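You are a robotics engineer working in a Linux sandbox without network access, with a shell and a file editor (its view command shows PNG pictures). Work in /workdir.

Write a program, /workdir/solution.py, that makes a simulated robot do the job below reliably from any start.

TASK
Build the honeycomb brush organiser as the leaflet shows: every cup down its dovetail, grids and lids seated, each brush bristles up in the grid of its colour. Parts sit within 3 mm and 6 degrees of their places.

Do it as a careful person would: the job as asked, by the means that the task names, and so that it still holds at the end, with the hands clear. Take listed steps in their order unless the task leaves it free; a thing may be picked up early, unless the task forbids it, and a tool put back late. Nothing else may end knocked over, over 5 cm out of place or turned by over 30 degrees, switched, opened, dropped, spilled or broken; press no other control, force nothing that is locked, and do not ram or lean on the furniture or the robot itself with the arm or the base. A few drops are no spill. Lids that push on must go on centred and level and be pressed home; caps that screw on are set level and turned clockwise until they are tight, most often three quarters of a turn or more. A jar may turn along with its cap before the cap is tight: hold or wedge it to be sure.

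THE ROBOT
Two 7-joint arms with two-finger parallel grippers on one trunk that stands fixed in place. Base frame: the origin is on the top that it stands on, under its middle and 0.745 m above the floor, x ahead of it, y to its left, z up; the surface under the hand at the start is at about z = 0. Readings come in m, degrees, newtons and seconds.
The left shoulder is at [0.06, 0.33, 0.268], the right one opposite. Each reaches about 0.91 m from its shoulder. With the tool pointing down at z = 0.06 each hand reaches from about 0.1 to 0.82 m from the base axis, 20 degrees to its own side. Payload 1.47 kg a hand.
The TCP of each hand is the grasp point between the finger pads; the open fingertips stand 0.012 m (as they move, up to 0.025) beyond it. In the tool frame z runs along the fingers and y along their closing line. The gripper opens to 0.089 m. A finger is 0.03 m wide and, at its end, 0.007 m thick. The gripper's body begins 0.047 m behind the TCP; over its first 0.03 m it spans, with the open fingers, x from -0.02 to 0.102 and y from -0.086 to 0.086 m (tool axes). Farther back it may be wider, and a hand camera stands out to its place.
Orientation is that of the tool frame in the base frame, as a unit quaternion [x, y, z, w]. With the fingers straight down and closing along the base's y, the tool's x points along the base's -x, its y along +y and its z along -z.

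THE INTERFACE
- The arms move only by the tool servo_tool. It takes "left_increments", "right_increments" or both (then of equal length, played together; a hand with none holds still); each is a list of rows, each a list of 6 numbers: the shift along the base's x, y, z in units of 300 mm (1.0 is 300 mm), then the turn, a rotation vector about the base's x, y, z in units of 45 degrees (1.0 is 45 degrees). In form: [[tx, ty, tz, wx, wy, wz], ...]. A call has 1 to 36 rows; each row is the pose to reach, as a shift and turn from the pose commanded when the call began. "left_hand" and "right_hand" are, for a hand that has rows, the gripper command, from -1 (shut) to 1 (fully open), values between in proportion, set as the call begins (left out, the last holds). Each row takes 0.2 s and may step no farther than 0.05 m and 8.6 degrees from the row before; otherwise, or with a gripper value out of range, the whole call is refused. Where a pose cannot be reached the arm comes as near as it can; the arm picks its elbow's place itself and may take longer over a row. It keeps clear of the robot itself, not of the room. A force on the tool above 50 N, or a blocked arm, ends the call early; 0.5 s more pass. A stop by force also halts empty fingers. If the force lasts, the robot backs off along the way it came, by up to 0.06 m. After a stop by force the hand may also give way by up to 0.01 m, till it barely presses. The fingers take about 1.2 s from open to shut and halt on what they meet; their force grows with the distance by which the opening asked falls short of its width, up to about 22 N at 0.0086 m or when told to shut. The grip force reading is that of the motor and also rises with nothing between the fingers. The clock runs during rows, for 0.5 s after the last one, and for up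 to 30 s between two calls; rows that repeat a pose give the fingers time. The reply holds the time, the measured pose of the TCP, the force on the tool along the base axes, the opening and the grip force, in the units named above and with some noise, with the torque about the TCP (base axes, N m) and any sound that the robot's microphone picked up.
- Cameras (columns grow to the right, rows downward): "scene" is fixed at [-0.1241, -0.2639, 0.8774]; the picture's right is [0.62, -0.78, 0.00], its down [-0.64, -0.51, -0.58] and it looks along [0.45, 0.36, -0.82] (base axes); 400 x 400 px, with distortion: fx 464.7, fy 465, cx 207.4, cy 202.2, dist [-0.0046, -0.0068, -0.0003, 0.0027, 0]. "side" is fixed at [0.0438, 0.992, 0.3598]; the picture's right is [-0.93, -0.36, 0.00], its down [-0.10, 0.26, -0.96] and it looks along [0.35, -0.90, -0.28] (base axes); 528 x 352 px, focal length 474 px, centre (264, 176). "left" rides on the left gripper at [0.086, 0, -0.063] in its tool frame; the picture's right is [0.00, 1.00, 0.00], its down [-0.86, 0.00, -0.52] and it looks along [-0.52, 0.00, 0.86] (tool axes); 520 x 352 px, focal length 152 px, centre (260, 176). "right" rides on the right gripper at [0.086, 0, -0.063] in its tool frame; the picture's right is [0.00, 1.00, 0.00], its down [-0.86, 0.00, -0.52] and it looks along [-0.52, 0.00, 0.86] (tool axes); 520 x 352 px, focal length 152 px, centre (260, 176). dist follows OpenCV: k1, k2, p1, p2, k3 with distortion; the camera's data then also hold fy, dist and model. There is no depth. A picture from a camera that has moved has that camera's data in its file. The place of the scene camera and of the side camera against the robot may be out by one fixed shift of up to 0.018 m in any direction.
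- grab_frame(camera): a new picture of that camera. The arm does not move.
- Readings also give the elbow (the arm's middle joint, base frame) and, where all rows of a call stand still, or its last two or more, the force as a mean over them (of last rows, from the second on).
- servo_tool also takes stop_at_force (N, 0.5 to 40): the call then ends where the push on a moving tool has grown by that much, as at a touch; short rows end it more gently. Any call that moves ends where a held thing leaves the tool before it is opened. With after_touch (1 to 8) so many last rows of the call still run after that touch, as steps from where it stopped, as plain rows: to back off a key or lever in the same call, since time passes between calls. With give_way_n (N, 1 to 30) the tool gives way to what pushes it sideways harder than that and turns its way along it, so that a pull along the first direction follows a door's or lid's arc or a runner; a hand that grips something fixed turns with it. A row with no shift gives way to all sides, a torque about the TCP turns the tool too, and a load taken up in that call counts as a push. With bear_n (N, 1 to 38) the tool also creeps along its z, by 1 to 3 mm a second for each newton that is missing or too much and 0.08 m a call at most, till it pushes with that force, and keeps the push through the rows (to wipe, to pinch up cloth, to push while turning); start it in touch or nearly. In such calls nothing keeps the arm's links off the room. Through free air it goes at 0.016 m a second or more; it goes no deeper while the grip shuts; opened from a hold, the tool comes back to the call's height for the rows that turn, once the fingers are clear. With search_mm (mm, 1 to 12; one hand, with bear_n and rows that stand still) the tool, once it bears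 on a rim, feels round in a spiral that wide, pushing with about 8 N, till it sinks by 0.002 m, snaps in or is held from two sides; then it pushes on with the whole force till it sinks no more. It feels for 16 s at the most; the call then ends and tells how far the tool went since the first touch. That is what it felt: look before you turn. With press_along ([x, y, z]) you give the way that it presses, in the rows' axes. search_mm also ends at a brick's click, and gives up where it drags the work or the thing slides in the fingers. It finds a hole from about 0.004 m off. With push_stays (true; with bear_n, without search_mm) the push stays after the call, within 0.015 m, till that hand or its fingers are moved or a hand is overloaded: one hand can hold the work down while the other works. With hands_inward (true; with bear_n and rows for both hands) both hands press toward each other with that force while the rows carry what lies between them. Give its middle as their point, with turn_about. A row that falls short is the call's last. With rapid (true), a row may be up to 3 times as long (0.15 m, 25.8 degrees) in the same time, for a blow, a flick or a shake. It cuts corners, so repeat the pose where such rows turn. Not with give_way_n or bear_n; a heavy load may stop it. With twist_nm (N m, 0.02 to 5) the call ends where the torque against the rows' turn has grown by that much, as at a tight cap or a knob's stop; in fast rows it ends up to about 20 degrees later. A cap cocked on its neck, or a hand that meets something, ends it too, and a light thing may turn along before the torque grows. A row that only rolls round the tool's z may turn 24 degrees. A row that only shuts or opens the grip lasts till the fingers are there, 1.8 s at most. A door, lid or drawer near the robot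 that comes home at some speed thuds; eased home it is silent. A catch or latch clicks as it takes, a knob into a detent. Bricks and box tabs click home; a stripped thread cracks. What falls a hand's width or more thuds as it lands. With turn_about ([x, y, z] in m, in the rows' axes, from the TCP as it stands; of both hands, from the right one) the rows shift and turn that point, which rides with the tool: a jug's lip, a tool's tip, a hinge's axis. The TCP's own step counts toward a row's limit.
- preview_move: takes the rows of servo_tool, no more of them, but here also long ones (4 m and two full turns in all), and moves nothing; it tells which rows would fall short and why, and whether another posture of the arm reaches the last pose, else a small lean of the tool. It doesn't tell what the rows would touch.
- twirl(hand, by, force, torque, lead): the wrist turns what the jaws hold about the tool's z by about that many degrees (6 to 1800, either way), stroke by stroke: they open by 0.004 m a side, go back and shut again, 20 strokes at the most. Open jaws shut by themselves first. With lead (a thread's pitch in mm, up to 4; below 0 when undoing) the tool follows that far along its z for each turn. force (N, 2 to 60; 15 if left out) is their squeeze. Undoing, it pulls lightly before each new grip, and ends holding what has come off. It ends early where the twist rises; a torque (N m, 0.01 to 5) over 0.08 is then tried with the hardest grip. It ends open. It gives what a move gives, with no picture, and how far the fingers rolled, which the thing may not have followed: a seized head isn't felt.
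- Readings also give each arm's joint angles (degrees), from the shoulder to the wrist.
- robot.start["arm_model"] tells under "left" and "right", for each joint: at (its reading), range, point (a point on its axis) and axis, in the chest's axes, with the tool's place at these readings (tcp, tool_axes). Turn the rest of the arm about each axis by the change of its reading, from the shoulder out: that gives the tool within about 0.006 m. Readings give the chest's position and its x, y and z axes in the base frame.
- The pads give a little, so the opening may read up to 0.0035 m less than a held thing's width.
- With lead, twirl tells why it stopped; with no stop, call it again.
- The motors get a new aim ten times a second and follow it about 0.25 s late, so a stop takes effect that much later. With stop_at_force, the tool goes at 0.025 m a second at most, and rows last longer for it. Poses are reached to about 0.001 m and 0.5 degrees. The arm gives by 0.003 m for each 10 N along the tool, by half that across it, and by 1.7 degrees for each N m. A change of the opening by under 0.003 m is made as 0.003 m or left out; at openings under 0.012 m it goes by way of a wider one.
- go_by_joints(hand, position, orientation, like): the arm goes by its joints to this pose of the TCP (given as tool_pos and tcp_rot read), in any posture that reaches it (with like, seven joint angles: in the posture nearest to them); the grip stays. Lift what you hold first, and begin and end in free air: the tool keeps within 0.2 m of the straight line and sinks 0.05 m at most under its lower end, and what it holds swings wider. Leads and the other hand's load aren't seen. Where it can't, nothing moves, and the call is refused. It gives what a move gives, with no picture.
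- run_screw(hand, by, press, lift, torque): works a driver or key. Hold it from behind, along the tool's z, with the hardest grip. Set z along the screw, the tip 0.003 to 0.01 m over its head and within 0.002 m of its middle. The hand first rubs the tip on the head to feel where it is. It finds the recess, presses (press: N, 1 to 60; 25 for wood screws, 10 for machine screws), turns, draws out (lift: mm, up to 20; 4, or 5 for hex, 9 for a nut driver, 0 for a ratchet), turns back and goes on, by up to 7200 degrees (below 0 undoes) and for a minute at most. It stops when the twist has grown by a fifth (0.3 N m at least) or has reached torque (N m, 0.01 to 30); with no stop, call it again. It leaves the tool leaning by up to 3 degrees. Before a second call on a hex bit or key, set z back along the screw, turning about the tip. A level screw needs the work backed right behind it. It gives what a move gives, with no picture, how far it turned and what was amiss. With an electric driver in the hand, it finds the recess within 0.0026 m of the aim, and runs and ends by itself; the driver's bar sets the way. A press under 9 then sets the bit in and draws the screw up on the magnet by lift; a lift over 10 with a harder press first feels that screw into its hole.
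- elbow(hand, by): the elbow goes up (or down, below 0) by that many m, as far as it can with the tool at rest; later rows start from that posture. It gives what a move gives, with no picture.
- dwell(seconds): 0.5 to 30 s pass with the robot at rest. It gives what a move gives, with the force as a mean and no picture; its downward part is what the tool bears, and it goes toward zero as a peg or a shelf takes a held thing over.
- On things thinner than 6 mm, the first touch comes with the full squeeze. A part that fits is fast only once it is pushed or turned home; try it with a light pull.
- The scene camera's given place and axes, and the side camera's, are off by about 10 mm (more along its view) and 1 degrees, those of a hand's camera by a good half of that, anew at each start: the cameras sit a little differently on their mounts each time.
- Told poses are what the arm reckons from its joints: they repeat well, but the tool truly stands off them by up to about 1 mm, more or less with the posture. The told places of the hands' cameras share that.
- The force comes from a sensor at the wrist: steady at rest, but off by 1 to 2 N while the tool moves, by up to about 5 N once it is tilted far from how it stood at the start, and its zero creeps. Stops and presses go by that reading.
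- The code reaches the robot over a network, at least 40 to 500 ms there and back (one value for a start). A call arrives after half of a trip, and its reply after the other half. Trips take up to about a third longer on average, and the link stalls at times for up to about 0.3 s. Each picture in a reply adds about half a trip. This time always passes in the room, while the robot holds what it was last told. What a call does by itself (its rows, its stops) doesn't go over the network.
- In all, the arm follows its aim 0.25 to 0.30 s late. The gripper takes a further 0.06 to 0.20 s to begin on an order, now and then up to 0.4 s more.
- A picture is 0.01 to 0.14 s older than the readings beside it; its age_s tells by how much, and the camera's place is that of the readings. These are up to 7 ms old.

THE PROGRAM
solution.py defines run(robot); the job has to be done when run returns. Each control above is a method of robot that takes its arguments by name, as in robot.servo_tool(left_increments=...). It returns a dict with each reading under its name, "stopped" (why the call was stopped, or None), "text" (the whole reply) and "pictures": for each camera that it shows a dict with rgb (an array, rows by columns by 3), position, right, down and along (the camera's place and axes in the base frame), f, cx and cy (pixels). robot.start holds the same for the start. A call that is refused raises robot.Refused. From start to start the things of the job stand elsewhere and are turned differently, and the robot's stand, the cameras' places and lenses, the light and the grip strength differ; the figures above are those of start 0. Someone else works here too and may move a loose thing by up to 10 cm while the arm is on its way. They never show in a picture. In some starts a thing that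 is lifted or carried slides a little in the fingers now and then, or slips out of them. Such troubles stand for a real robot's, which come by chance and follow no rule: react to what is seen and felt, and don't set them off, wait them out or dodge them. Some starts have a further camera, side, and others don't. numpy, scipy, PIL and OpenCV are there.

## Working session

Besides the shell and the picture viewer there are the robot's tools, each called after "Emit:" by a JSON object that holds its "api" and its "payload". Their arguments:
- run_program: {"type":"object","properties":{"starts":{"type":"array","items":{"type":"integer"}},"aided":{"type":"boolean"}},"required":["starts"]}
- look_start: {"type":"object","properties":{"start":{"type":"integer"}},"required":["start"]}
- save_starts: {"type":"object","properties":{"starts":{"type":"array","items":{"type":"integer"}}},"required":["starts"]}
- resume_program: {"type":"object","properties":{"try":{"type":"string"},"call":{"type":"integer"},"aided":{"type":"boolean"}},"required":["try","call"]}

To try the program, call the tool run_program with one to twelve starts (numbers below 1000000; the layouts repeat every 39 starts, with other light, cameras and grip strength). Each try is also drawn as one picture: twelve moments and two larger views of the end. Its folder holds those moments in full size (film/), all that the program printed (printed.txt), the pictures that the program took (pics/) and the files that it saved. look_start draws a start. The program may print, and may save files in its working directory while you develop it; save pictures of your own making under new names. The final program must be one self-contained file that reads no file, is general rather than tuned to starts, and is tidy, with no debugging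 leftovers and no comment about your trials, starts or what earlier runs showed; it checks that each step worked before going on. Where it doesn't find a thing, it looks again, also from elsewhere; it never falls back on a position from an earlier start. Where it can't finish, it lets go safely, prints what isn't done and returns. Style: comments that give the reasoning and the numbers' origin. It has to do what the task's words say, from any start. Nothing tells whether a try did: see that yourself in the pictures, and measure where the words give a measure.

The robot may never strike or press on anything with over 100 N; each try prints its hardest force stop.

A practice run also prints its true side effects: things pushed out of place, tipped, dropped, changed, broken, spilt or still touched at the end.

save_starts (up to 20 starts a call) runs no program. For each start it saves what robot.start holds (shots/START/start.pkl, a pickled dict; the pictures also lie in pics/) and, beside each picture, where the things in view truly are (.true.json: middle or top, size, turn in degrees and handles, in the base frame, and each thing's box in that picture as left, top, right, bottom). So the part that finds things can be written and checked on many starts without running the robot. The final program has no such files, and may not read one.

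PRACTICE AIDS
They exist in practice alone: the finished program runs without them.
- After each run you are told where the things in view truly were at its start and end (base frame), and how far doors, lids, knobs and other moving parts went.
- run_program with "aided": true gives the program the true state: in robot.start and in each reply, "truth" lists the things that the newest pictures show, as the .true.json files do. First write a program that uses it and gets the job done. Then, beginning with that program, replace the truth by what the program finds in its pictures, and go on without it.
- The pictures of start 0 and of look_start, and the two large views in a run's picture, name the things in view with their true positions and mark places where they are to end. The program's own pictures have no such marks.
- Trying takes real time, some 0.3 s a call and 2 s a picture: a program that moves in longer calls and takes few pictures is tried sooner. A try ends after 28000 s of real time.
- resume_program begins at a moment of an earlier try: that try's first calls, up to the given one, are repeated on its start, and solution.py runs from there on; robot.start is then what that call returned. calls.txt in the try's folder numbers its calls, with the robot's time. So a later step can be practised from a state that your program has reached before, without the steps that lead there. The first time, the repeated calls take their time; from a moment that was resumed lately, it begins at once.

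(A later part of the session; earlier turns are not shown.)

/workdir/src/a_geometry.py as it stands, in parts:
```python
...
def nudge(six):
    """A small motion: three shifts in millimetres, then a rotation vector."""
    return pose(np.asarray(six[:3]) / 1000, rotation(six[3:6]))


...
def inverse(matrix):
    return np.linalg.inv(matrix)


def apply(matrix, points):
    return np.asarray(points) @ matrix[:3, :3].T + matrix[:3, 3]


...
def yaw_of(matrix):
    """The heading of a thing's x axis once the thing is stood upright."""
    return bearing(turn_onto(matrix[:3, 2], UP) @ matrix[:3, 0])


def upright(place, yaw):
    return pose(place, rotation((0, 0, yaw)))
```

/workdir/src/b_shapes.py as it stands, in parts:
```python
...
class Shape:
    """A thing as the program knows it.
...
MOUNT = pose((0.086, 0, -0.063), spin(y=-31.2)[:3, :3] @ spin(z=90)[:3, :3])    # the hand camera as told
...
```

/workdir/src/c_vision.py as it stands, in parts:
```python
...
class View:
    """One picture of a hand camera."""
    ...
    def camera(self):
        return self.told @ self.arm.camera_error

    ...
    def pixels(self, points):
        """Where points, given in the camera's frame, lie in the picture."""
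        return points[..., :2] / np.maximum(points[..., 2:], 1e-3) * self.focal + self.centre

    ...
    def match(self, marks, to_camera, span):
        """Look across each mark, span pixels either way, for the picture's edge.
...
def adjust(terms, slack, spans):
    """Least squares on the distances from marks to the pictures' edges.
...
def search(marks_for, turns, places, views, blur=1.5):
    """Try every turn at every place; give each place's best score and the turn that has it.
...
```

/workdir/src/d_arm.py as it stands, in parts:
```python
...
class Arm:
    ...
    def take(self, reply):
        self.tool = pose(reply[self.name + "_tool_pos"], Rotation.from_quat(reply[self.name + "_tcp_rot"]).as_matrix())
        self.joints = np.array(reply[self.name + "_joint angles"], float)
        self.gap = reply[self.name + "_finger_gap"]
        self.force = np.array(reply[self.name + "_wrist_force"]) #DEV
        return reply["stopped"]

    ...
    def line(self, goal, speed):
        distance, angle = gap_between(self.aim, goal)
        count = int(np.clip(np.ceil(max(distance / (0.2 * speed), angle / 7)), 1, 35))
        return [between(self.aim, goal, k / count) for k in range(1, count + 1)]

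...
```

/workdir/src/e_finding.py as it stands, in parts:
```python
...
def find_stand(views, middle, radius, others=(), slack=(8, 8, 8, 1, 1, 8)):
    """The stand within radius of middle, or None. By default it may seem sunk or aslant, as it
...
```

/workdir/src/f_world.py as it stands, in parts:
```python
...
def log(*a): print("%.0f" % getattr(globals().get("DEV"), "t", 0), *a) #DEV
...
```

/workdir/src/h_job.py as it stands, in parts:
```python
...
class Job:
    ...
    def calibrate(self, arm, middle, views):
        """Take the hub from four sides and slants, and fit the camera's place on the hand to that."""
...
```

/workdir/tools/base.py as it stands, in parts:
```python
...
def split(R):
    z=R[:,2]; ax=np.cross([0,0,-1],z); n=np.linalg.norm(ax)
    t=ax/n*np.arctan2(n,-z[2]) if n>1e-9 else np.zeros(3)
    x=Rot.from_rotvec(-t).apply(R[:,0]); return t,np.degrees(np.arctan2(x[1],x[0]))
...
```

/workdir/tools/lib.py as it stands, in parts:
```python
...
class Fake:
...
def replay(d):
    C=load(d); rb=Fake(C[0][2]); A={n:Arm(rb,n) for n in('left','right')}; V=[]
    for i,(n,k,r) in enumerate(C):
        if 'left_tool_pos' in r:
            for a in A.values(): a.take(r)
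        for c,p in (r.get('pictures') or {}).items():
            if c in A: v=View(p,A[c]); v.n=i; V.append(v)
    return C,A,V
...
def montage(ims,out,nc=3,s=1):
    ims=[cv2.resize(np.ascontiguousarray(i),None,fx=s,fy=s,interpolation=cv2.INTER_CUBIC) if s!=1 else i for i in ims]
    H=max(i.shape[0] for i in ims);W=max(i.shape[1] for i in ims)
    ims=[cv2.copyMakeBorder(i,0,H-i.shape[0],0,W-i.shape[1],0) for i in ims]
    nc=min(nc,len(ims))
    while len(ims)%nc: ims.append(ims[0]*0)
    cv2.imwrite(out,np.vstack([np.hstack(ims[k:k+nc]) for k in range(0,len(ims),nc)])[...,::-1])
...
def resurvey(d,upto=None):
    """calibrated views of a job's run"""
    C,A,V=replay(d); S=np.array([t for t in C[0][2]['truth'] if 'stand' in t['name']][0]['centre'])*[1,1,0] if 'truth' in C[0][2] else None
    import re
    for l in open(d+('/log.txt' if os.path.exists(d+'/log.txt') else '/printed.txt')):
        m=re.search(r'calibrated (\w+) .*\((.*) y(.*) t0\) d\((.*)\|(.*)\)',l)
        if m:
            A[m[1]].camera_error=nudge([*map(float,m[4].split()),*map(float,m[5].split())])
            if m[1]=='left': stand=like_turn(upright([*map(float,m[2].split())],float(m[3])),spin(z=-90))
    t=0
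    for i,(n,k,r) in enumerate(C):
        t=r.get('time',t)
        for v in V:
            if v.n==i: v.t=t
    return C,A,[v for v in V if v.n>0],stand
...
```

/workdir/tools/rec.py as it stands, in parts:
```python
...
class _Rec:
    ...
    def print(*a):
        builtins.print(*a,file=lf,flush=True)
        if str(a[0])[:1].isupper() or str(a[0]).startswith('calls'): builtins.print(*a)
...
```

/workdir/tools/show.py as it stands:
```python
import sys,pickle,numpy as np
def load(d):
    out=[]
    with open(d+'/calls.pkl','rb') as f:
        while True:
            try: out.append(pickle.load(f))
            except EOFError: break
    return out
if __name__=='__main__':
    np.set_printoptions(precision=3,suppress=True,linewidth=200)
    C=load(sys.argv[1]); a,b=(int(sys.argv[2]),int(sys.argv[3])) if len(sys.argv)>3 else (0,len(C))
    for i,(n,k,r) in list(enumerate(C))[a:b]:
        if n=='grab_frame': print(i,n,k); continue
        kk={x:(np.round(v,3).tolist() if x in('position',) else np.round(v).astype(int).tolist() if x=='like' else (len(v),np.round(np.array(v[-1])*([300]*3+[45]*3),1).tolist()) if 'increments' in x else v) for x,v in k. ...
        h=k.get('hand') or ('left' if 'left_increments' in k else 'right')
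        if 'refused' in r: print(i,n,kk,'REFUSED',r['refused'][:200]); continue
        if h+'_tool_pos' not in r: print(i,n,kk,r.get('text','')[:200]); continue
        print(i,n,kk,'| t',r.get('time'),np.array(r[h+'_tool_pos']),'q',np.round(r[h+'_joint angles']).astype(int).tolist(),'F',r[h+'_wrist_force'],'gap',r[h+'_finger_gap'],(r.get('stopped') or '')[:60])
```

View /tmp/h1.png

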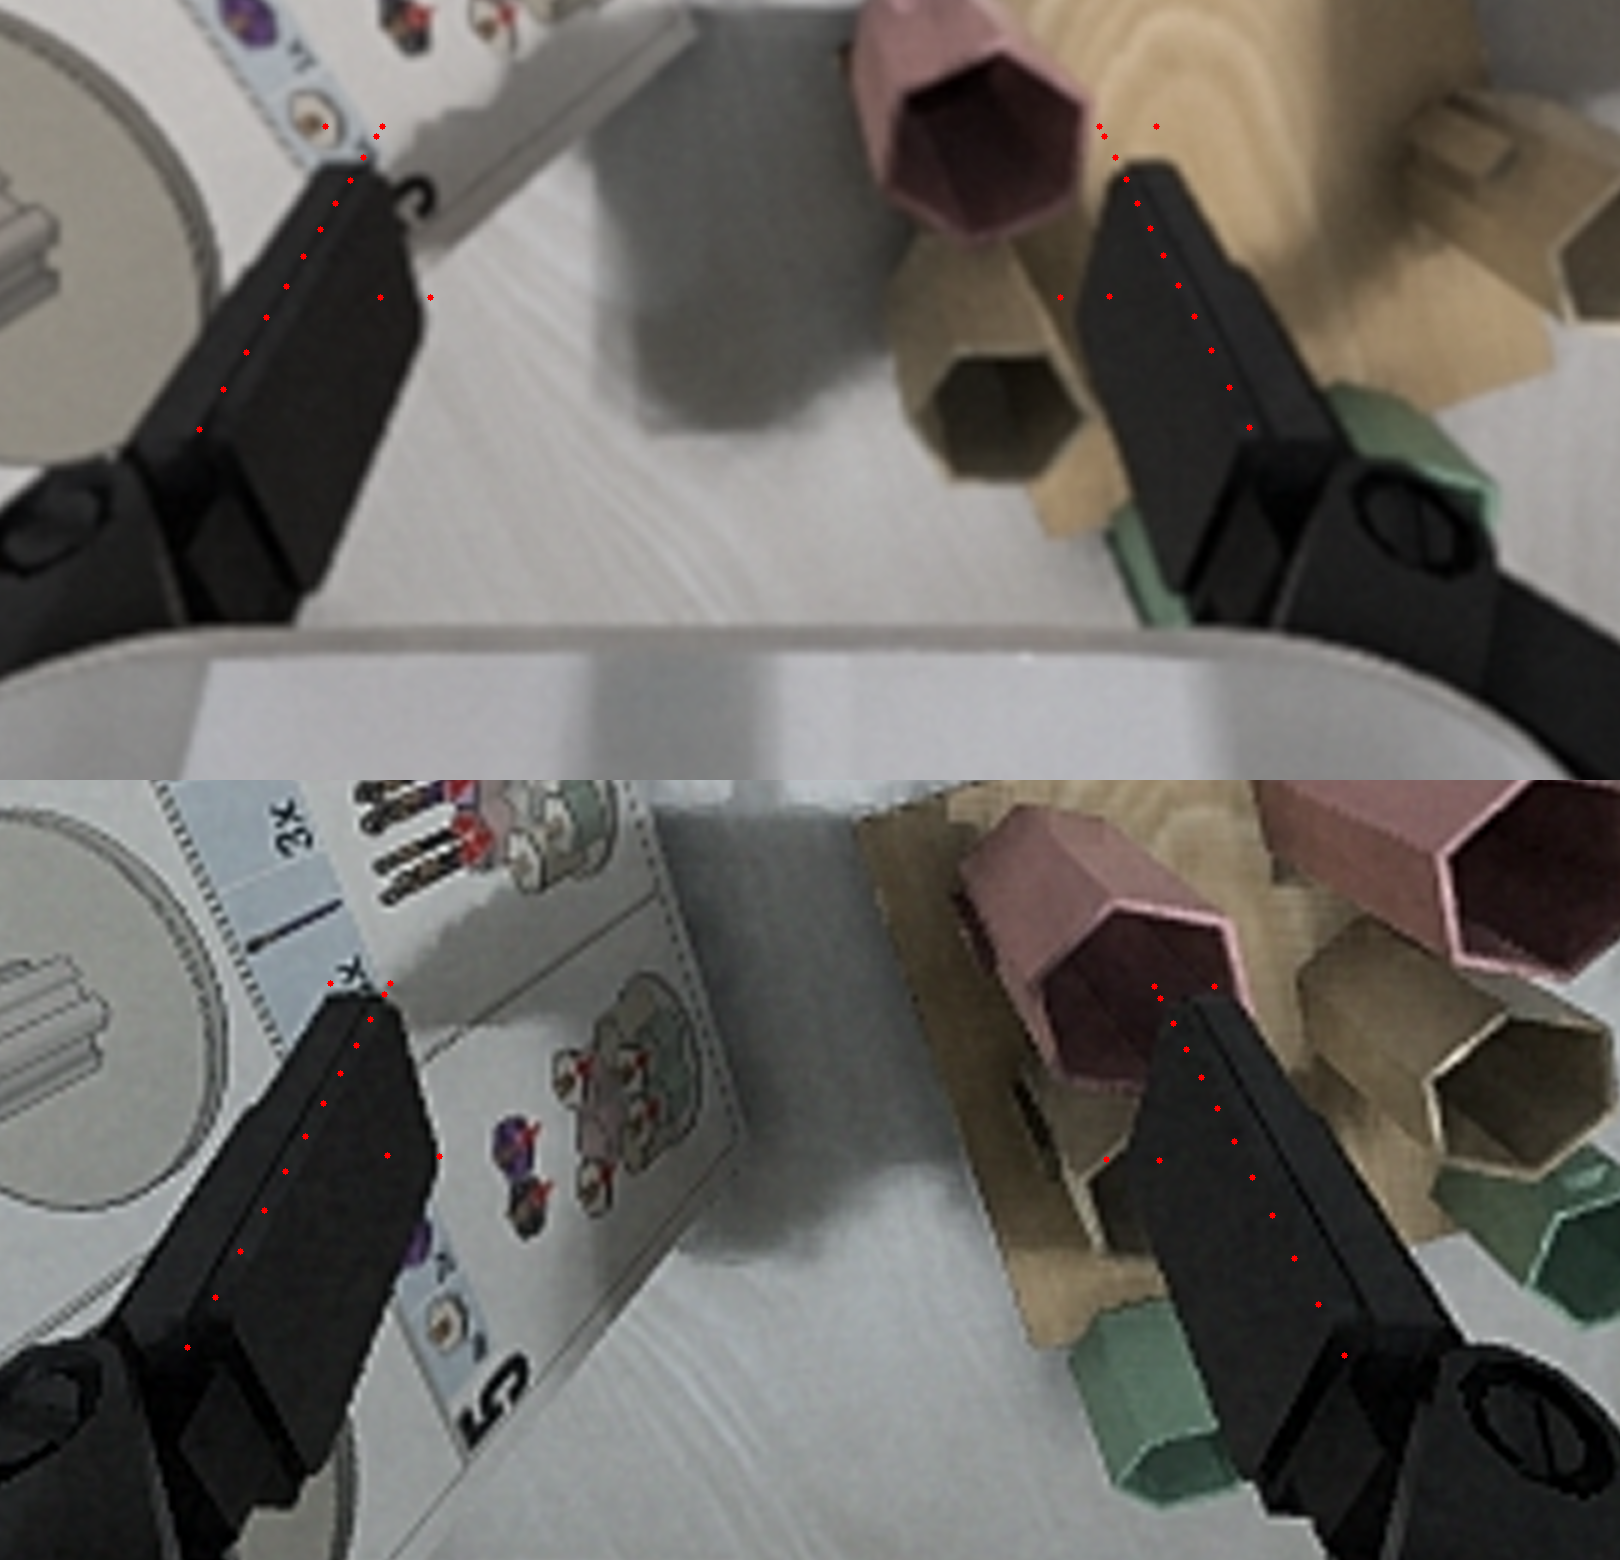

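```bash
cd /workdir && ls runs/*/calls.pkl | sed 's/_start.*//' | uniq -c | tail -12; sed -n 1,75p src/b_shapes.py | cut -c1-140; cat > /tmp/cal3.py <<'EOF'
# cache the survey pictures near the stand, with the present calibration and the held offsets
from lib import *
import re
out=[]
for d in sys.argv[1:]:
    try: L=open(d+'/log.txt').read().split('\n')
    except Exception: continue
    cal=[l for l in L if 'calibrated' in l]
    if len(cal)<2: continue
    m=re.search(r'\((\S+) (\S+) \S+ y',cal[0]); S=np.array([float(m[1]),float(m[2]),0])
    tend=int(cal[1].split()[0])+1
    C=[]
    with open(d+'/calls.pkl','rb') as f:
        while True:
            c=pickle.load(f)
            if c[2].get('time',0)>tend: break
            C.append(c)
    rb=Fake(C[0][2]); A={n:Arm(rb,n) for n in('left','right')}; V=[]
    for i,(n,k,r) in enumerate(C):
        if 'left_tool_pos' in r:
            for a in A.values(): a.take(r)
        for c,p in (r.get('pictures') or {}).items():
            if c in A and i: v=View(p,A[c]); v.pic=p; V.append(v)
    held={'left':[],'right':[]}; arm=None
    for l in L:
        m=re.search(r'PICK (\w+).*\) (left|right) grasp',l)
        if m: arm=m[2] if m[1] not in('purple','black') or 'grid' in l else None
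        m=re.search(r'held \w+.* d\((\S+) (\S+) (\S+)\|',l)
        if m and arm: held[arm].append([float(m[1]),float(m[2]),float(m[3])]); arm=None
    stand=None; rec=dict(d=d,S=S,start={k:v for k,v in C[0][2].items() if k!='pictures'},arms={})
    for a in A.values():
        mine=[v for v in V if v.arm is a]
        near=[v for v in mine if np.linalg.norm((v.camera[:3,3]-S)[:2])<.2]
        fits=[(v,find_stand([v],S,.025)) for v in near]
        sg=[(v,f.pose) for v,f in fits if f]
        first=stand is None
        st=upright(np.median([p[:3,3] for _,p in sg],0)*[1,1,0],yaw_of(sg[-1][1])) if first else stand
        f=calibrate(a,sg,st,10 if first else .7)
        if first: stand=f.pose
        rec['arms'][a.name]=dict(pics=[v.pic for v in mine],sg=[(mine.index(v),p) for v,p in sg],err=a.camera_error,stand=f.pose,gap=a.gap,held=np.median(held[a.name],0) if held[a.name] else None,nheld=len(held[a.name]))
    pickle.dump(rec,open('/tmp/calcache/'+d[5:]+'.pkl','wb'))
EOF
mkdir -p /tmp/calcache; df -h /tmp | tail -1; time ./py /tmp/cal3.py runs/033_start* runs/031_start* runs/029_start* runs/027_start* runs/026_start* runs/025_start*; ls /tmp/calcache | wc -l; du -sh /tmp/calcache
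```

```text
      6 runs/020
      8 runs/021
      8 runs/022
      4 runs/023
      4 runs/024
      4 runs/025
     11 runs/027
      2 runs/028
     10 runs/029
     12 runs/030
     10 runs/031
     10 runs/033


# ----------------------------------------------------------------------------
# Shapes. The sizes are the kit's, measured on its parts. Every part has its
# origin in the middle of its foot and z upward; a cup has its rail on +x.
# ----------------------------------------------------------------------------
FLAT = 0.0255           # half the width across flats of cup, lid, grid and hub
MOUTH = 0.023           # the same inside a cup
CUP_HEIGHT = {"tall": 0.092, "medium": 0.070, "low": 0.048}
CUP_FLOOR = 0.003
PLATE_TOP, HUB_TOP = 0.012, 0.072
SEAT_RADIUS = 0.0529    # hub axis to cup axis, in the middle of the dovetail's 1.3 mm of play
PLUG, LID_TOP, KNOB_TOP = 0.009, 0.012, 0.027
KNOB_RADIUS = {"lid": 0.0075, "black grid": 0.006, "purple grid": 0.006}
HOLE_RING, HOLE_RADIUS = 0.0131, 0.0063
HOLE_ANGLES = (30, 150, 270)
BRUSH_LENGTH = 0.160
HANDLE, FERRULE_WIDTH = 0.0046, 0.010     # the handle's radius; what the jaws read on the ferrule
HEAD_RADIUS = {"black brush": 0.0055, "purple brush": 0.008}
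BOARD_TOP, RACK_TOP = 0.008, 0.050
COLOUR = {"tall": "pink", "medium": "tan", "low": "green", "lid": "white", "black grid": "dark grey",
          "purple grid": "purple", "black brush": "black", "purple brush": "purple"}
CUPS, COVERS, BRUSHES = tuple(CUP_HEIGHT), tuple(KNOB_RADIUS), tuple(HEAD_RADIUS)


def polygon(radius, corners, first=0.0):
    return np.array([heading(first + 360 * k / corners)[:2] for k in range(corners)]) * radius


def hexagon(flat):
    return polygon(flat / np.cos(np.pi / 6), 6, 30)


def rectangle(x0, x1, y0, y1):
    return np.array([(x0, y0), (x1, y0), (x1, y1), (x0, y1)])


def turned(outline, angle):
    return np.asarray(outline) @ rotation((0, 0, angle))[:2, :2].T


def sides(outline):
    return zip(outline, np.roll(outline, -1, axis=0))


class Shape:
    """A thing as the program knows it.

    marks:  points on its edges, each with the edge's direction and a weight
    rods:   cones about z, whose outline depends on where they are seen from
    solids: convex bodies, as planes, that hide what lies behind them
    skin:   points on its surface that the hand has to keep clear of
    paint:  for each of its colours, points that show that colour from all round
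    """

    def __init__(self):
        self.marks, self.rods, self.solids, self.skin, self.paint = [], [], [], [], {}

    def line(self, a, b, count, weight=1.0):
        a, b = np.array(a, float), np.array(b, float)
        for share in (np.arange(count) + 0.75) / (count + 0.5):
            self.marks.append([*(a + (b - a) * share), *unit(b - a), weight])

    def ring(self, outline, z, count, weight=1.0):
        for a, b in sides(outline):
            self.line([*a, z], [*b, z], count, weight)

    def circle(self, radius, z, count, weight=1.0, middle=(0, 0, 0)):
        for angle in np.arange(count) * 360 / count:
            self.marks.append([*(heading(angle) * radius + middle + UP * z), *heading(angle + 90), weight])

    def posts(self, outline, z0, z1, count, weight=1.0):
        for corner in outline:
            self.line([*corner, z0], [*corner, z1], count, weight)

/dev/vda        252G   15G   67G  18% /
41
474M	/tmp/calcache
real	0m39.125s
user	0m37.394s
sys	0m1.402s
```

```bash
cd /workdir && cat > /tmp/cal4.py <<'EOF'
from lib import *
data=[]
for f in sorted(glob.glob('/tmp/calcache/*.pkl')):
    rec=pickle.load(open(f,'rb')); rb=Fake(rec['start'])
    for n,r in rec['arms'].items():
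        a=Arm(rb,n); a.gap=r['gap']; a.camera_error=r['err']
        v=View(dict(r['pics'][0],rgb=np.uint8(np.median([p['rgb'] for p in r['pics']],0))),a)
        data.append((rec['d'][5:],n,v,r['held'],r['nheld']))
pickle.dump([(d,n,v.rgb,v.arm.camera_error,v.arm.gap,h,k) for d,n,v,h,k in data],open('/tmp/blend.pkl','wb'))
print(set(round(x[2].arm.gap,4) for x in data))
ims=[]
for d,n,v,h,k in data[::9][:8]:
    ims.append(cv2.resize(v.rgb[170:310,100:420],None,fx=3,fy=3,interpolation=cv2.INTER_CUBIC))
montage(ims,'/tmp/h1.png',2)
EOF
./py /tmp/cal4.py
```

```text
{0.0887, 0.0888, 0.089, 0.0889}
```

View /tmp/h1.png

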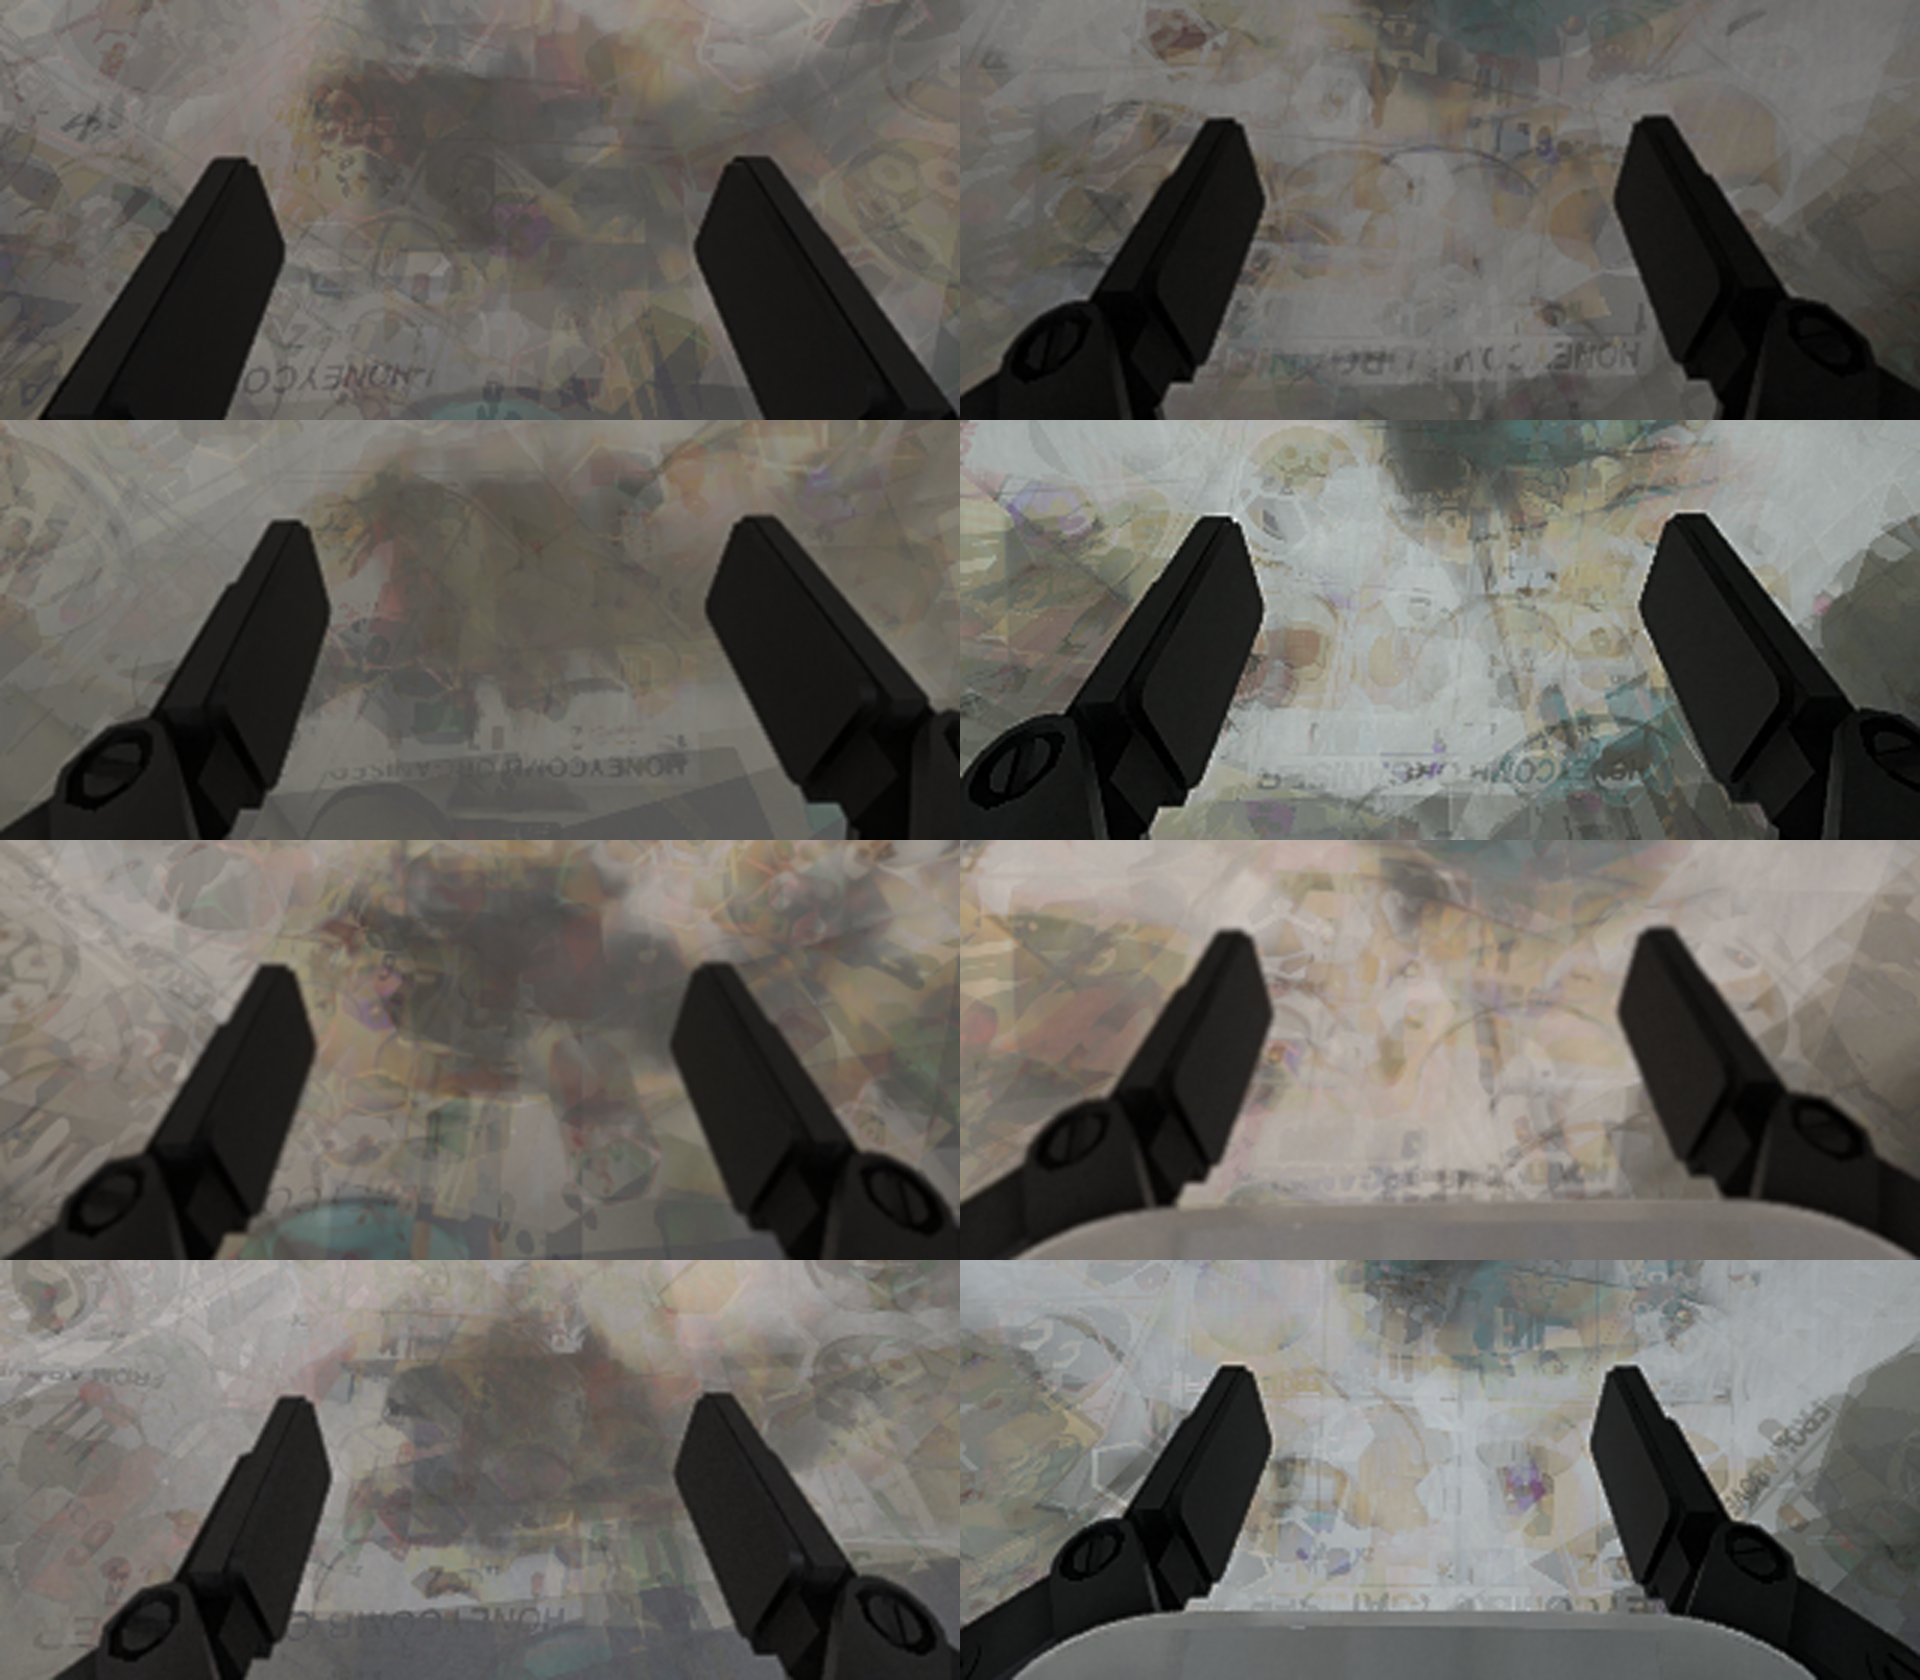

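```bash
cd /workdir && cat > /tmp/cal5.py <<'EOF'
from lib import *
data=[]
for f in sorted(glob.glob('/tmp/calcache/*.pkl')):
    rec=pickle.load(open(f,'rb')); rb=Fake(rec['start'])
    for n,r in rec['arms'].items():
        a=Arm(rb,n); a.gap=r['gap']; a.camera_error=r['err']
        v=View(dict(r['pics'][0],rgb=np.max([p['rgb'] for p in r['pics']],0)),a)
        data.append((rec['d'][5:],n,v,r['held'],r['nheld']))
def marks(p):
    za,zb,x,yi,yo=np.array(p)/1000; s=Shape(); g=0.0444
    for k in(-1,1):
        s.line((.015,k*(g+.002),za),(.015,k*(g+.007),za),3)
        s.line((-.011,k*(g+yi),zb),(.011,k*(g+yi),zb),5)
        s.line((-x,k*(g+yi),zb-.038),(-x,k*(g+yi),zb-.006),8)
        s.line((.015,k*(g+yo),za-.012),(.015,k*(g+yo),za-.002),3)
    return np.array(s.marks)
def offs(p,span):
    m=marks(p); return np.array([v.match(m,inverse(MOUNT@v.arm.camera_error),span)[0] for _,_,v,_,_ in data])
def px(p):
    m=marks(p); out=[]
    for _,_,v,_,_ in data:
        T=inverse(MOUNT@v.arm.camera_error); P=apply(T,m[:,:3]); s=v.pixels(P); al=v.pixels(P+m[:,3:6]@T[:3,:3].T*1e-3)-s; al/=np.linalg.norm(al,axis=1,keepdims=True)
        out.append((s,al[:,::-1]*(1,-1)))
    return np.array(out)
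p=np.array([10.5,10.5,15,0,7.])
for span in(7,6,5,5):
    o=offs(p,span); b=px(p)
    def res(q): return (((px(q)[:,0]-b[:,0])*b[:,1]).sum(-1)-o).ravel()
    p=optimize.least_squares(res,p,loss='soft_l1',f_scale=.7,diff_step=1e-3,x_scale=1).x; print(p)
o=offs(p,7); print('mean offset by mark',np.median(o,0).round(1))
for (d,n,v,h,k) in data:
    m=marks(p); x=np.zeros(3)
    e=adjust([(v,m,lambda x:inverse(MOUNT@v.arm.camera_error@nudge((*x,0,0,0))))],np.array([20,20,20.]),(8,6,4,3,2,2,1.5))
    T=inverse(MOUNT@v.arm.camera_error@nudge((*e,0,0,0))); oo,cl,_,_=v.match(m,T,2)
    if k>3 or abs(e[1])>1.5: print(d.ljust(16),n[0],'cam shift (right,down,along)',e.round(1),'rms %.2f'%np.sqrt((oo**2).mean()),'held',h.round(1) if k else '',k)
EOF
./py /tmp/cal5.py
```

```text
[ 9.715 12.873 18.436  1.83   6.904]
[ 9.671 13.563 19.498  2.318  6.911]
[ 9.692 13.596 19.565  2.341  6.901]
[ 9.697 13.619 19.617  2.359  6.905]
mean offset by mark [-0.  -0.1  0.3 -0.9 -1.  -1.  -1.1 -1.  -1.1 -1.1 -1.  -1.  -0.9 -0.9 -0.8 -0.8 -0.9 -0.8 -0.8 -0.  -0.   0.  -1.1 -1.1 -1.  -1.1 -1.1 -1.4 -1.3 -1.3 -1.3 -1.2 -1.3 -1.2 -1.2 -1.2 -1.2 -1.2]
027_start23      l cam shift (right,down,along) [-0.8  1.3  1.4] rms 0.14 held [-0.   0.7  0. ] 12
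027_start24      l cam shift (right,down,along) [-0.8  1.3  0.9] rms 0.15 held [ 0.4  0.8 -0.3] 12
027_start26      l cam shift (right,down,along) [-0.6  0.   0.6] rms 0.20 held [-0.2  0.6 -0.3] 7
027_start26      r cam shift (right,down,along) [-0.7 -0.  -0.7] rms 0.17 held [-0.9  0.6 -0.1] 5
027_start27      l cam shift (right,down,along) [-0.8  0.8  1. ] rms 0.12 held [-0.3  0.8 -0.2] 11
027_start28      l cam shift (right,down,along) [-0.5  0.4 -0.7] rms 0.26 held [-0.6  0.7 -0. ] 12
027_start29      l cam shift (right,down,along) [-1.  -0.   0.5] rms 0.25 held [-1.   0.7  0. ] 12
027_start30      l cam shift (right,down,along) [-1.2  0.2  0.6] rms 0.14 held [-0.3  1.   0.1] 12
027_start31      l cam shift (right,down,along) [-1.5  0.2  1.5] rms 0.26 held [-0.1  1.  -0.1] 11
027_start35      l cam shift (right,down,along) [-0.9  0.7  0.2] rms 0.19 held [ 0.1  0.6 -0.2] 12
027_start37      l cam shift (right,down,along) [-1.6  0.2 -0.3] rms 0.34 held [-0.2  0.9 -0.1] 13
027_start38      l cam shift (right,down,along) [-1.1  0.4 -0.6] rms 0.25 held [-0.2  1.1 -0.4] 9
029_start104     l cam shift (right,down,along) [-1.6  0.7  0.6] rms 0.26 held [ 0.   1.4 -0.1] 7
029_start104     r cam shift (right,down,along) [-1.  -0.   0.3] rms 0.22 held [-0.8  1.   0.1] 5
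029_start43      l cam shift (right,down,along) [-0.9  1.   0.9] rms 0.23 held [-0.   0.9 -0. ] 12
029_start48      l cam shift (right,down,along) [-1.4  1.1  0.6] rms 0.27 held [ 0.2  0.9 -0.3] 14
029_start48      r cam shift (right,down,along) [-1.3 -2.4 -0. ] rms 0.20 held  0
029_start49      l cam shift (right,down,along) [-1.6 -0.3  1.9] rms 0.35 held [-0.6  1.4 -0.2] 12
029_start50      l cam shift (right,down,along) [-1.1  0.2  0.3] rms 0.22 held [-0.2  1.  -0.2] 13
029_start53      l cam shift (right,down,along) [-1.3  0.2 -1.4] rms 0.33 held [-0.6  1.2  0.1] 12
029_start56      l cam shift (right,down,along) [-1.2  0.3 -0.4] rms 0.28 held [-0.5  0.7  0. ] 7
029_start56      r cam shift (right,down,along) [-0.5 -1.4  0. ] rms 0.15 held [-1.4  0.2 -0.1] 5
029_start61      l cam shift (right,down,along) [-0.7  0.   0.9] rms 0.23 held [-0.7  0.6  0. ] 11
029_start64      l cam shift (right,down,along) [-0.8  0.5  0.2] rms 0.21 held [-0.3  0.7 -0.1] 13
029_start65      l cam shift (right,down,along) [-1.2  0.2  0. ] rms 0.21 held [0.3 0.8 0.2] 7
029_start65      r cam shift (right,down,along) [-0.1 -2.9  0.6] rms 0.51 held [-3.7  0.1  2.1] 5
031_start110     l cam shift (right,down,along) [-1.9  0.3  0.1] rms 0.38 held [-0.2  1.3 -0.1] 12
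031_start121     l cam shift (right,down,along) [-0.8  0.5 -0.2] rms 0.33 held [-0.3  0.8 -0.2] 12
031_start126     l cam shift (right,down,along) [-0.4 -1.  -0.1] rms 0.50 held [-1.2  0.5  0.2] 13
031_start128     l cam shift (right,down,along) [-0.8  0.5  0.6] rms 0.17 held [-0.2  0.7 -0.2] 13
031_start139     l cam shift (right,down,along) [-1.3  1.   0.7] rms 0.16 held [0.1 0.9 0.1] 11
031_start142     l cam shift (right,down,along) [-0.3  0.3 -0.2] rms 0.27 held [-0.4  0.4 -0. ] 12
031_start182     l cam shift (right,down,along) [-0.3  1.2  1.2] rms 0.29 held [-0.2  0.4 -0.2] 9
031_start80      l cam shift (right,down,along) [-0.8  0.2  0.9] rms 0.17 held [-0.1  0.9 -0.4] 12
031_start94      l cam shift (right,down,along) [-1.2  0.3  0.9] rms 0.24 held [-0.6  1.  -0.1] 13
031_start98      l cam shift (right,down,along) [-1.3 -0.1  0.6] rms 0.34 held [-0.5  1.2  0.2] 12
033_start100896  l cam shift (right,down,along) [-1.   0.8  0.4] rms 0.16 held [-0.4  1.  -0. ] 12
033_start17627   l cam shift (right,down,along) [-1.4  0.3  0.2] rms 0.24 held [-0.5  1.2  0. ] 11
033_start17627   r cam shift (right,down,along) [-0.4 -1.5  0.2] rms 0.38 held [-4.   0.2  3.3] 1
033_start35069   l cam shift (right,down,along) [-1.1  0.2  1. ] rms 0.22 held [-0.6  0.6 -0.2] 12
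033_start362148  l cam shift (right,down,along) [-1.   0.5 -0.1] rms 0.25 held [-0.3  1.  -0.1] 12
033_start477127  l cam shift (right,down,along) [-0.7 -2.7  0.6] rms 0.33 held [-3.8  0.6 -0.4] 15
033_start477127  r cam shift (right,down,along) [-0.4 -1.8  0.4] rms 0.23 held  0
033_start516377  l cam shift (right,down,along) [-1.2  0.2  1. ] rms 0.36 held [-1.   1.  -0.2] 10
033_start628570  l cam shift (right,down,along) [-1.6  0.2  0.9] rms 0.24 held [-0.5  1.2 -0.2] 12
033_start642588  l cam shift (right,down,along) [-1.2  1.   1.8] rms 0.37 held [-0.4  1.   0. ] 12
033_start76313   l cam shift (right,down,along) [-1.   0.7  0.6] rms 0.19 held [-0.4  0.8  0.1] 12
033_start76313   r cam shift (right,down,along) [-0.6 -2.6 -0. ] rms 0.43 held  0
033_start777032  l cam shift (right,down,along) [-0.7  0.3 -0.6] rms 0.29 held [-0.   0.4 -0.4] 12
```

```bash
cd /workdir && cat > /tmp/cal6.py <<'EOF'
import re,glob,numpy as np
np.set_printoptions(precision=2,suppress=True)
al=[]
for f in sorted(glob.glob('runs/0[12]*/log.txt')):
    R=[]
    for l in open(f):
        m=re.search(r'held (tall|medium|low|lid).* d\((\S+) (\S+) (\S+)\|.*TRUE\((\S+) (\S+) (\S+) t',l)
        if m: R.append([float(x) for x in m.groups()[1:]])
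    R=np.array(R)
    if len(R)>5: print(f[5:-8].ljust(16),len(R),'held',np.median(R[:,:3],0),'true-fit',np.median(R[:,3:],0)); al.append(np.median(R,0))
print(np.mean(al,0))
EOF
./py /tmp/cal6.py | tail -22; grep -n "MOUNT =" -B3 -A3 src/*.py | cut -c1-170
```

```text
nan
src/b_shapes.py-277-# The gripper, in the tool frame.
src/b_shapes.py-278-# ----------------------------------------------------------------------------
src/b_shapes.py-279-FULL_OPENING = 0.089
src/b_shapes.py:280:MOUNT = pose((0.086, 0, -0.063), spin(y=-31.2)[:3, :3] @ spin(z=90)[:3, :3])    # the hand camera as told
src/b_shapes.py-281-
src/b_shapes.py-282-
src/b_shapes.py-283-def fingertip(gap):
numpy/_core/fromnumeric.py:3860: RuntimeWarning: Mean of empty slice.
  return _methods._mean(a, axis=axis, dtype=dtype,
numpy/_core/_methods.py:144: RuntimeWarning: invalid value encountered in scalar divide
  ret = ret.dtype.type(ret / rcount)
```

```bash
cd /workdir && grep -l "TRUE(" runs/*/log.txt runs/*/printed.txt 2>/dev/null | sed 's/_start.*\// /' | uniq -c; sed -i "s#runs/0\[12\]\*/log.txt#runs/0[12]*/printed.txt#; s#f\[5:-8\]#f[5:-12]#" /tmp/cal6.py; ./py /tmp/cal6.py 2>&1 | tail -22; grep -h "held.*TRUE" runs/*/log.txt runs/*/printed.txt | head -3
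```

```text
      5 runs/020 printed.txt
      8 runs/021 printed.txt
      8 runs/022 printed.txt
      4 runs/023 printed.txt
      4 runs/024 printed.txt
021_start25      41 held [-0.1  1.1 -0.6] true-fit [ 0.6 -0.4 -0.8]
021_start36      20 held [-0.1  0.4 -0.2] true-fit [-0.8  0.4  0.3]
021_start4       36 held [ 0.1  0.5 -0.1] true-fit [0.15 0.6  0.  ]
021_start5       20 held [-1.15  0.65 -0.45] true-fit [-0.2   0.45 -0.1 ]
021_start9       22 held [-0.55  0.6  -0.45] true-fit [ 0.45  0.45 -0.45]
022_start16      21 held [0.  0.6 0. ] true-fit [-0.3  0.5  0. ]
022_start21      23 held [-0.5  1.1  0. ] true-fit [-0.3  0.   0.6]
022_start22      24 held [-0.1   0.7   0.05] true-fit [-1.   0.3  0.8]
022_start25      25 held [-0.1  1.2  0. ] true-fit [-0.2 -0.2  0.2]
022_start32      23 held [-0.5  0.9  0. ] true-fit [1.3 0.  0.7]
022_start33      20 held [-0.5   0.95 -0.1 ] true-fit [0.1  0.15 0.2 ]
022_start4       21 held [-0.6  0.8 -0.1] true-fit [-0.1  0.1  0.8]
022_start9       23 held [-0.3  0.6 -0.3] true-fit [-0.1  0.3  0. ]
023_start25      23 held [-0.7  1.1 -0.1] true-fit [ 0.1 -0.2  0.3]
023_start32      28 held [-0.75  0.9   0.1 ] true-fit [ 2.1 -0.2  0.6]
023_start34      22 held [-0.65  0.6   0.15] true-fit [0.  0.3 0.1]
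023_start4       21 held [-0.5  1.2  0. ] true-fit [-0.1 -0.4  0.8]
024_start10      18 held [-0.55  0.9  -0.05] true-fit [-0.25 -0.25  0.15]
024_start13      24 held [-0.4  0.3  0. ] true-fit [-0.15  0.55  0.3 ]
024_start17      51 held [-0.1  0.9 -0.2] true-fit [-0.1 -0.6  0.5]
024_start8       19 held [-0.3  0.8 -0.3] true-fit [-0.3  0.5  0.7]
[-0.43  0.81 -0.18  0.06  0.09  2.19]
115 held tall d(-0.7 0.6 -0.6|0.3 0.1 -0.1) TRUE(0.1 0.2 -0.0 t0/0.4)
118 held tall d(-0.7 0.5 -0.6|0.3 0.1 -0.0) TRUE(-0.1 0.7 0.1 t0/0.2)
146 held tall d(-0.2 0.7 0.5|0.2 0.2 0.4) TRUE(1.0 -0.9 -1.1 t1/0.3)
```

```bash
cd /workdir && cat > /tmp/cal5.py <<'EOF'
from lib import *
data=[]
for f in sorted(glob.glob('/tmp/calcache/*.pkl')):
    rec=pickle.load(open(f,'rb')); rb=Fake(rec['start'])
    for n,r in rec['arms'].items():
        if n!='left': continue
        a=Arm(rb,n); a.gap=r['gap']; a.camera_error=r['err']
        v=View(dict(r['pics'][0],rgb=np.max([p['rgb'] for p in r['pics']],0)),a)
        data.append((rec['d'][5:],n,v,r['held'],r['nheld']))
def mk(za,zb,x,yi,yo,yc):
    za,zb,x,yi,yo,yc=np.array([za,zb,x,yi,yo,yc])/1000; s=Shape(); g=0.0445
    for k in(-1,1):
        s.line((.015,yc+k*(g+.002),za),(.015,yc+k*(g+.007),za),3)
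        s.line((-.011,yc+k*(g+yi),zb),(.011,yc+k*(g+yi),zb),5)
        s.line((-x,yc+k*(g+yi),zb-.038),(-x,yc+k*(g+yi),zb-.006),8)
        s.line((.015,yc+k*(g+yo),za-.012),(.015,yc+k*(g+yo),za-.002),3)
    return np.array(s.marks)
for name,marks,p in(('z,yi,yo,yc',lambda p:mk(p[0],p[0],15,p[1],p[2],p[3]),[10,.1,7,.9]),('za,zb,x,yo,yc',lambda p:mk(p[0],p[1],p[2],0,p[3],p[4]),[10,10,15,7,.9]),('z,x,yi,yo,yc',lambda p:mk(p[0],p[0],p[1],p[2],p[3],p[4]),[10,15,.1,7,.9])):
    def offs(p,span):
        m=marks(p); return np.array([v.match(m,inverse(MOUNT@v.arm.camera_error),span)[0] for _,_,v,_,_ in data])
    def px(p):
        m=marks(p); out=[]
        for _,_,v,_,_ in data:
            T=inverse(MOUNT@v.arm.camera_error); P=apply(T,m[:,:3]); s=v.pixels(P); al=v.pixels(P+m[:,3:6]@T[:3,:3].T*1e-3)-s; al/=np.linalg.norm(al,axis=1,keepdims=True)
            out.append((s,al[:,::-1]*(1,-1)))
        return np.array(out)
    p=np.array(p,float)
    for span in(7,5,5):
        o=offs(p,span); b=px(p)
        def res(q): return (((px(q)[:,0]-b[:,0])*b[:,1]).sum(-1)-o).ravel()
        p=optimize.least_squares(res,p,loss='soft_l1',f_scale=.7,diff_step=1e-3,x_scale=1).x
    print(name,p); o=offs(p,5); print(np.median(o,0).round(1).reshape(2,-1))
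EOF
./py /tmp/cal5.py
```

```text
z,yi,yo,yc [10.316  0.469  7.371  1.014]
[[ 0.3  0.2  0.2 -0.2 -0.1 -0.2 -0.2 -0.2  0.4  0.1  0.2  0.2  0.1  0.1  0.2  0.2  0.1 -0.1 -0.1]
 [-0.3 -0.3 -0.3  0.3  0.4  0.4  0.4  0.4 -0.4 -0.1 -0.1 -0.2 -0.1 -0.1 -0.1 -0.1 -0.1 -0.1 -0.1]]
za,zb,x,yo,yc [10.005  9.842 13.774  7.374  0.997]
[[-0.1 -0.1 -0.1  0.1  0.1  0.1  0.1  0.   0.3 -0.   0.   0.   0.1  0.1  0.1  0.1  0.  -0.2 -0.1]
 [ 0.   0.  -0.   0.2  0.1  0.2  0.1  0.2 -0.2  0.   0.1  0.   0.   0.   0.   0.1 -0.1 -0.1 -0.1]]
z,x,yi,yo,yc [10.064 14.143  0.165  7.373  1.002]
[[ 0.  -0.  -0.1  0.   0.   0.   0.  -0.   0.2 -0.   0.1  0.   0.1  0.1  0.1  0.1  0.  -0.2 -0.1]
 [-0.  -0.  -0.1  0.2  0.2  0.2  0.1  0.3 -0.2  0.   0.  -0.   0.   0.   0.   0.1 -0.1 -0.1 -0.1]]
```

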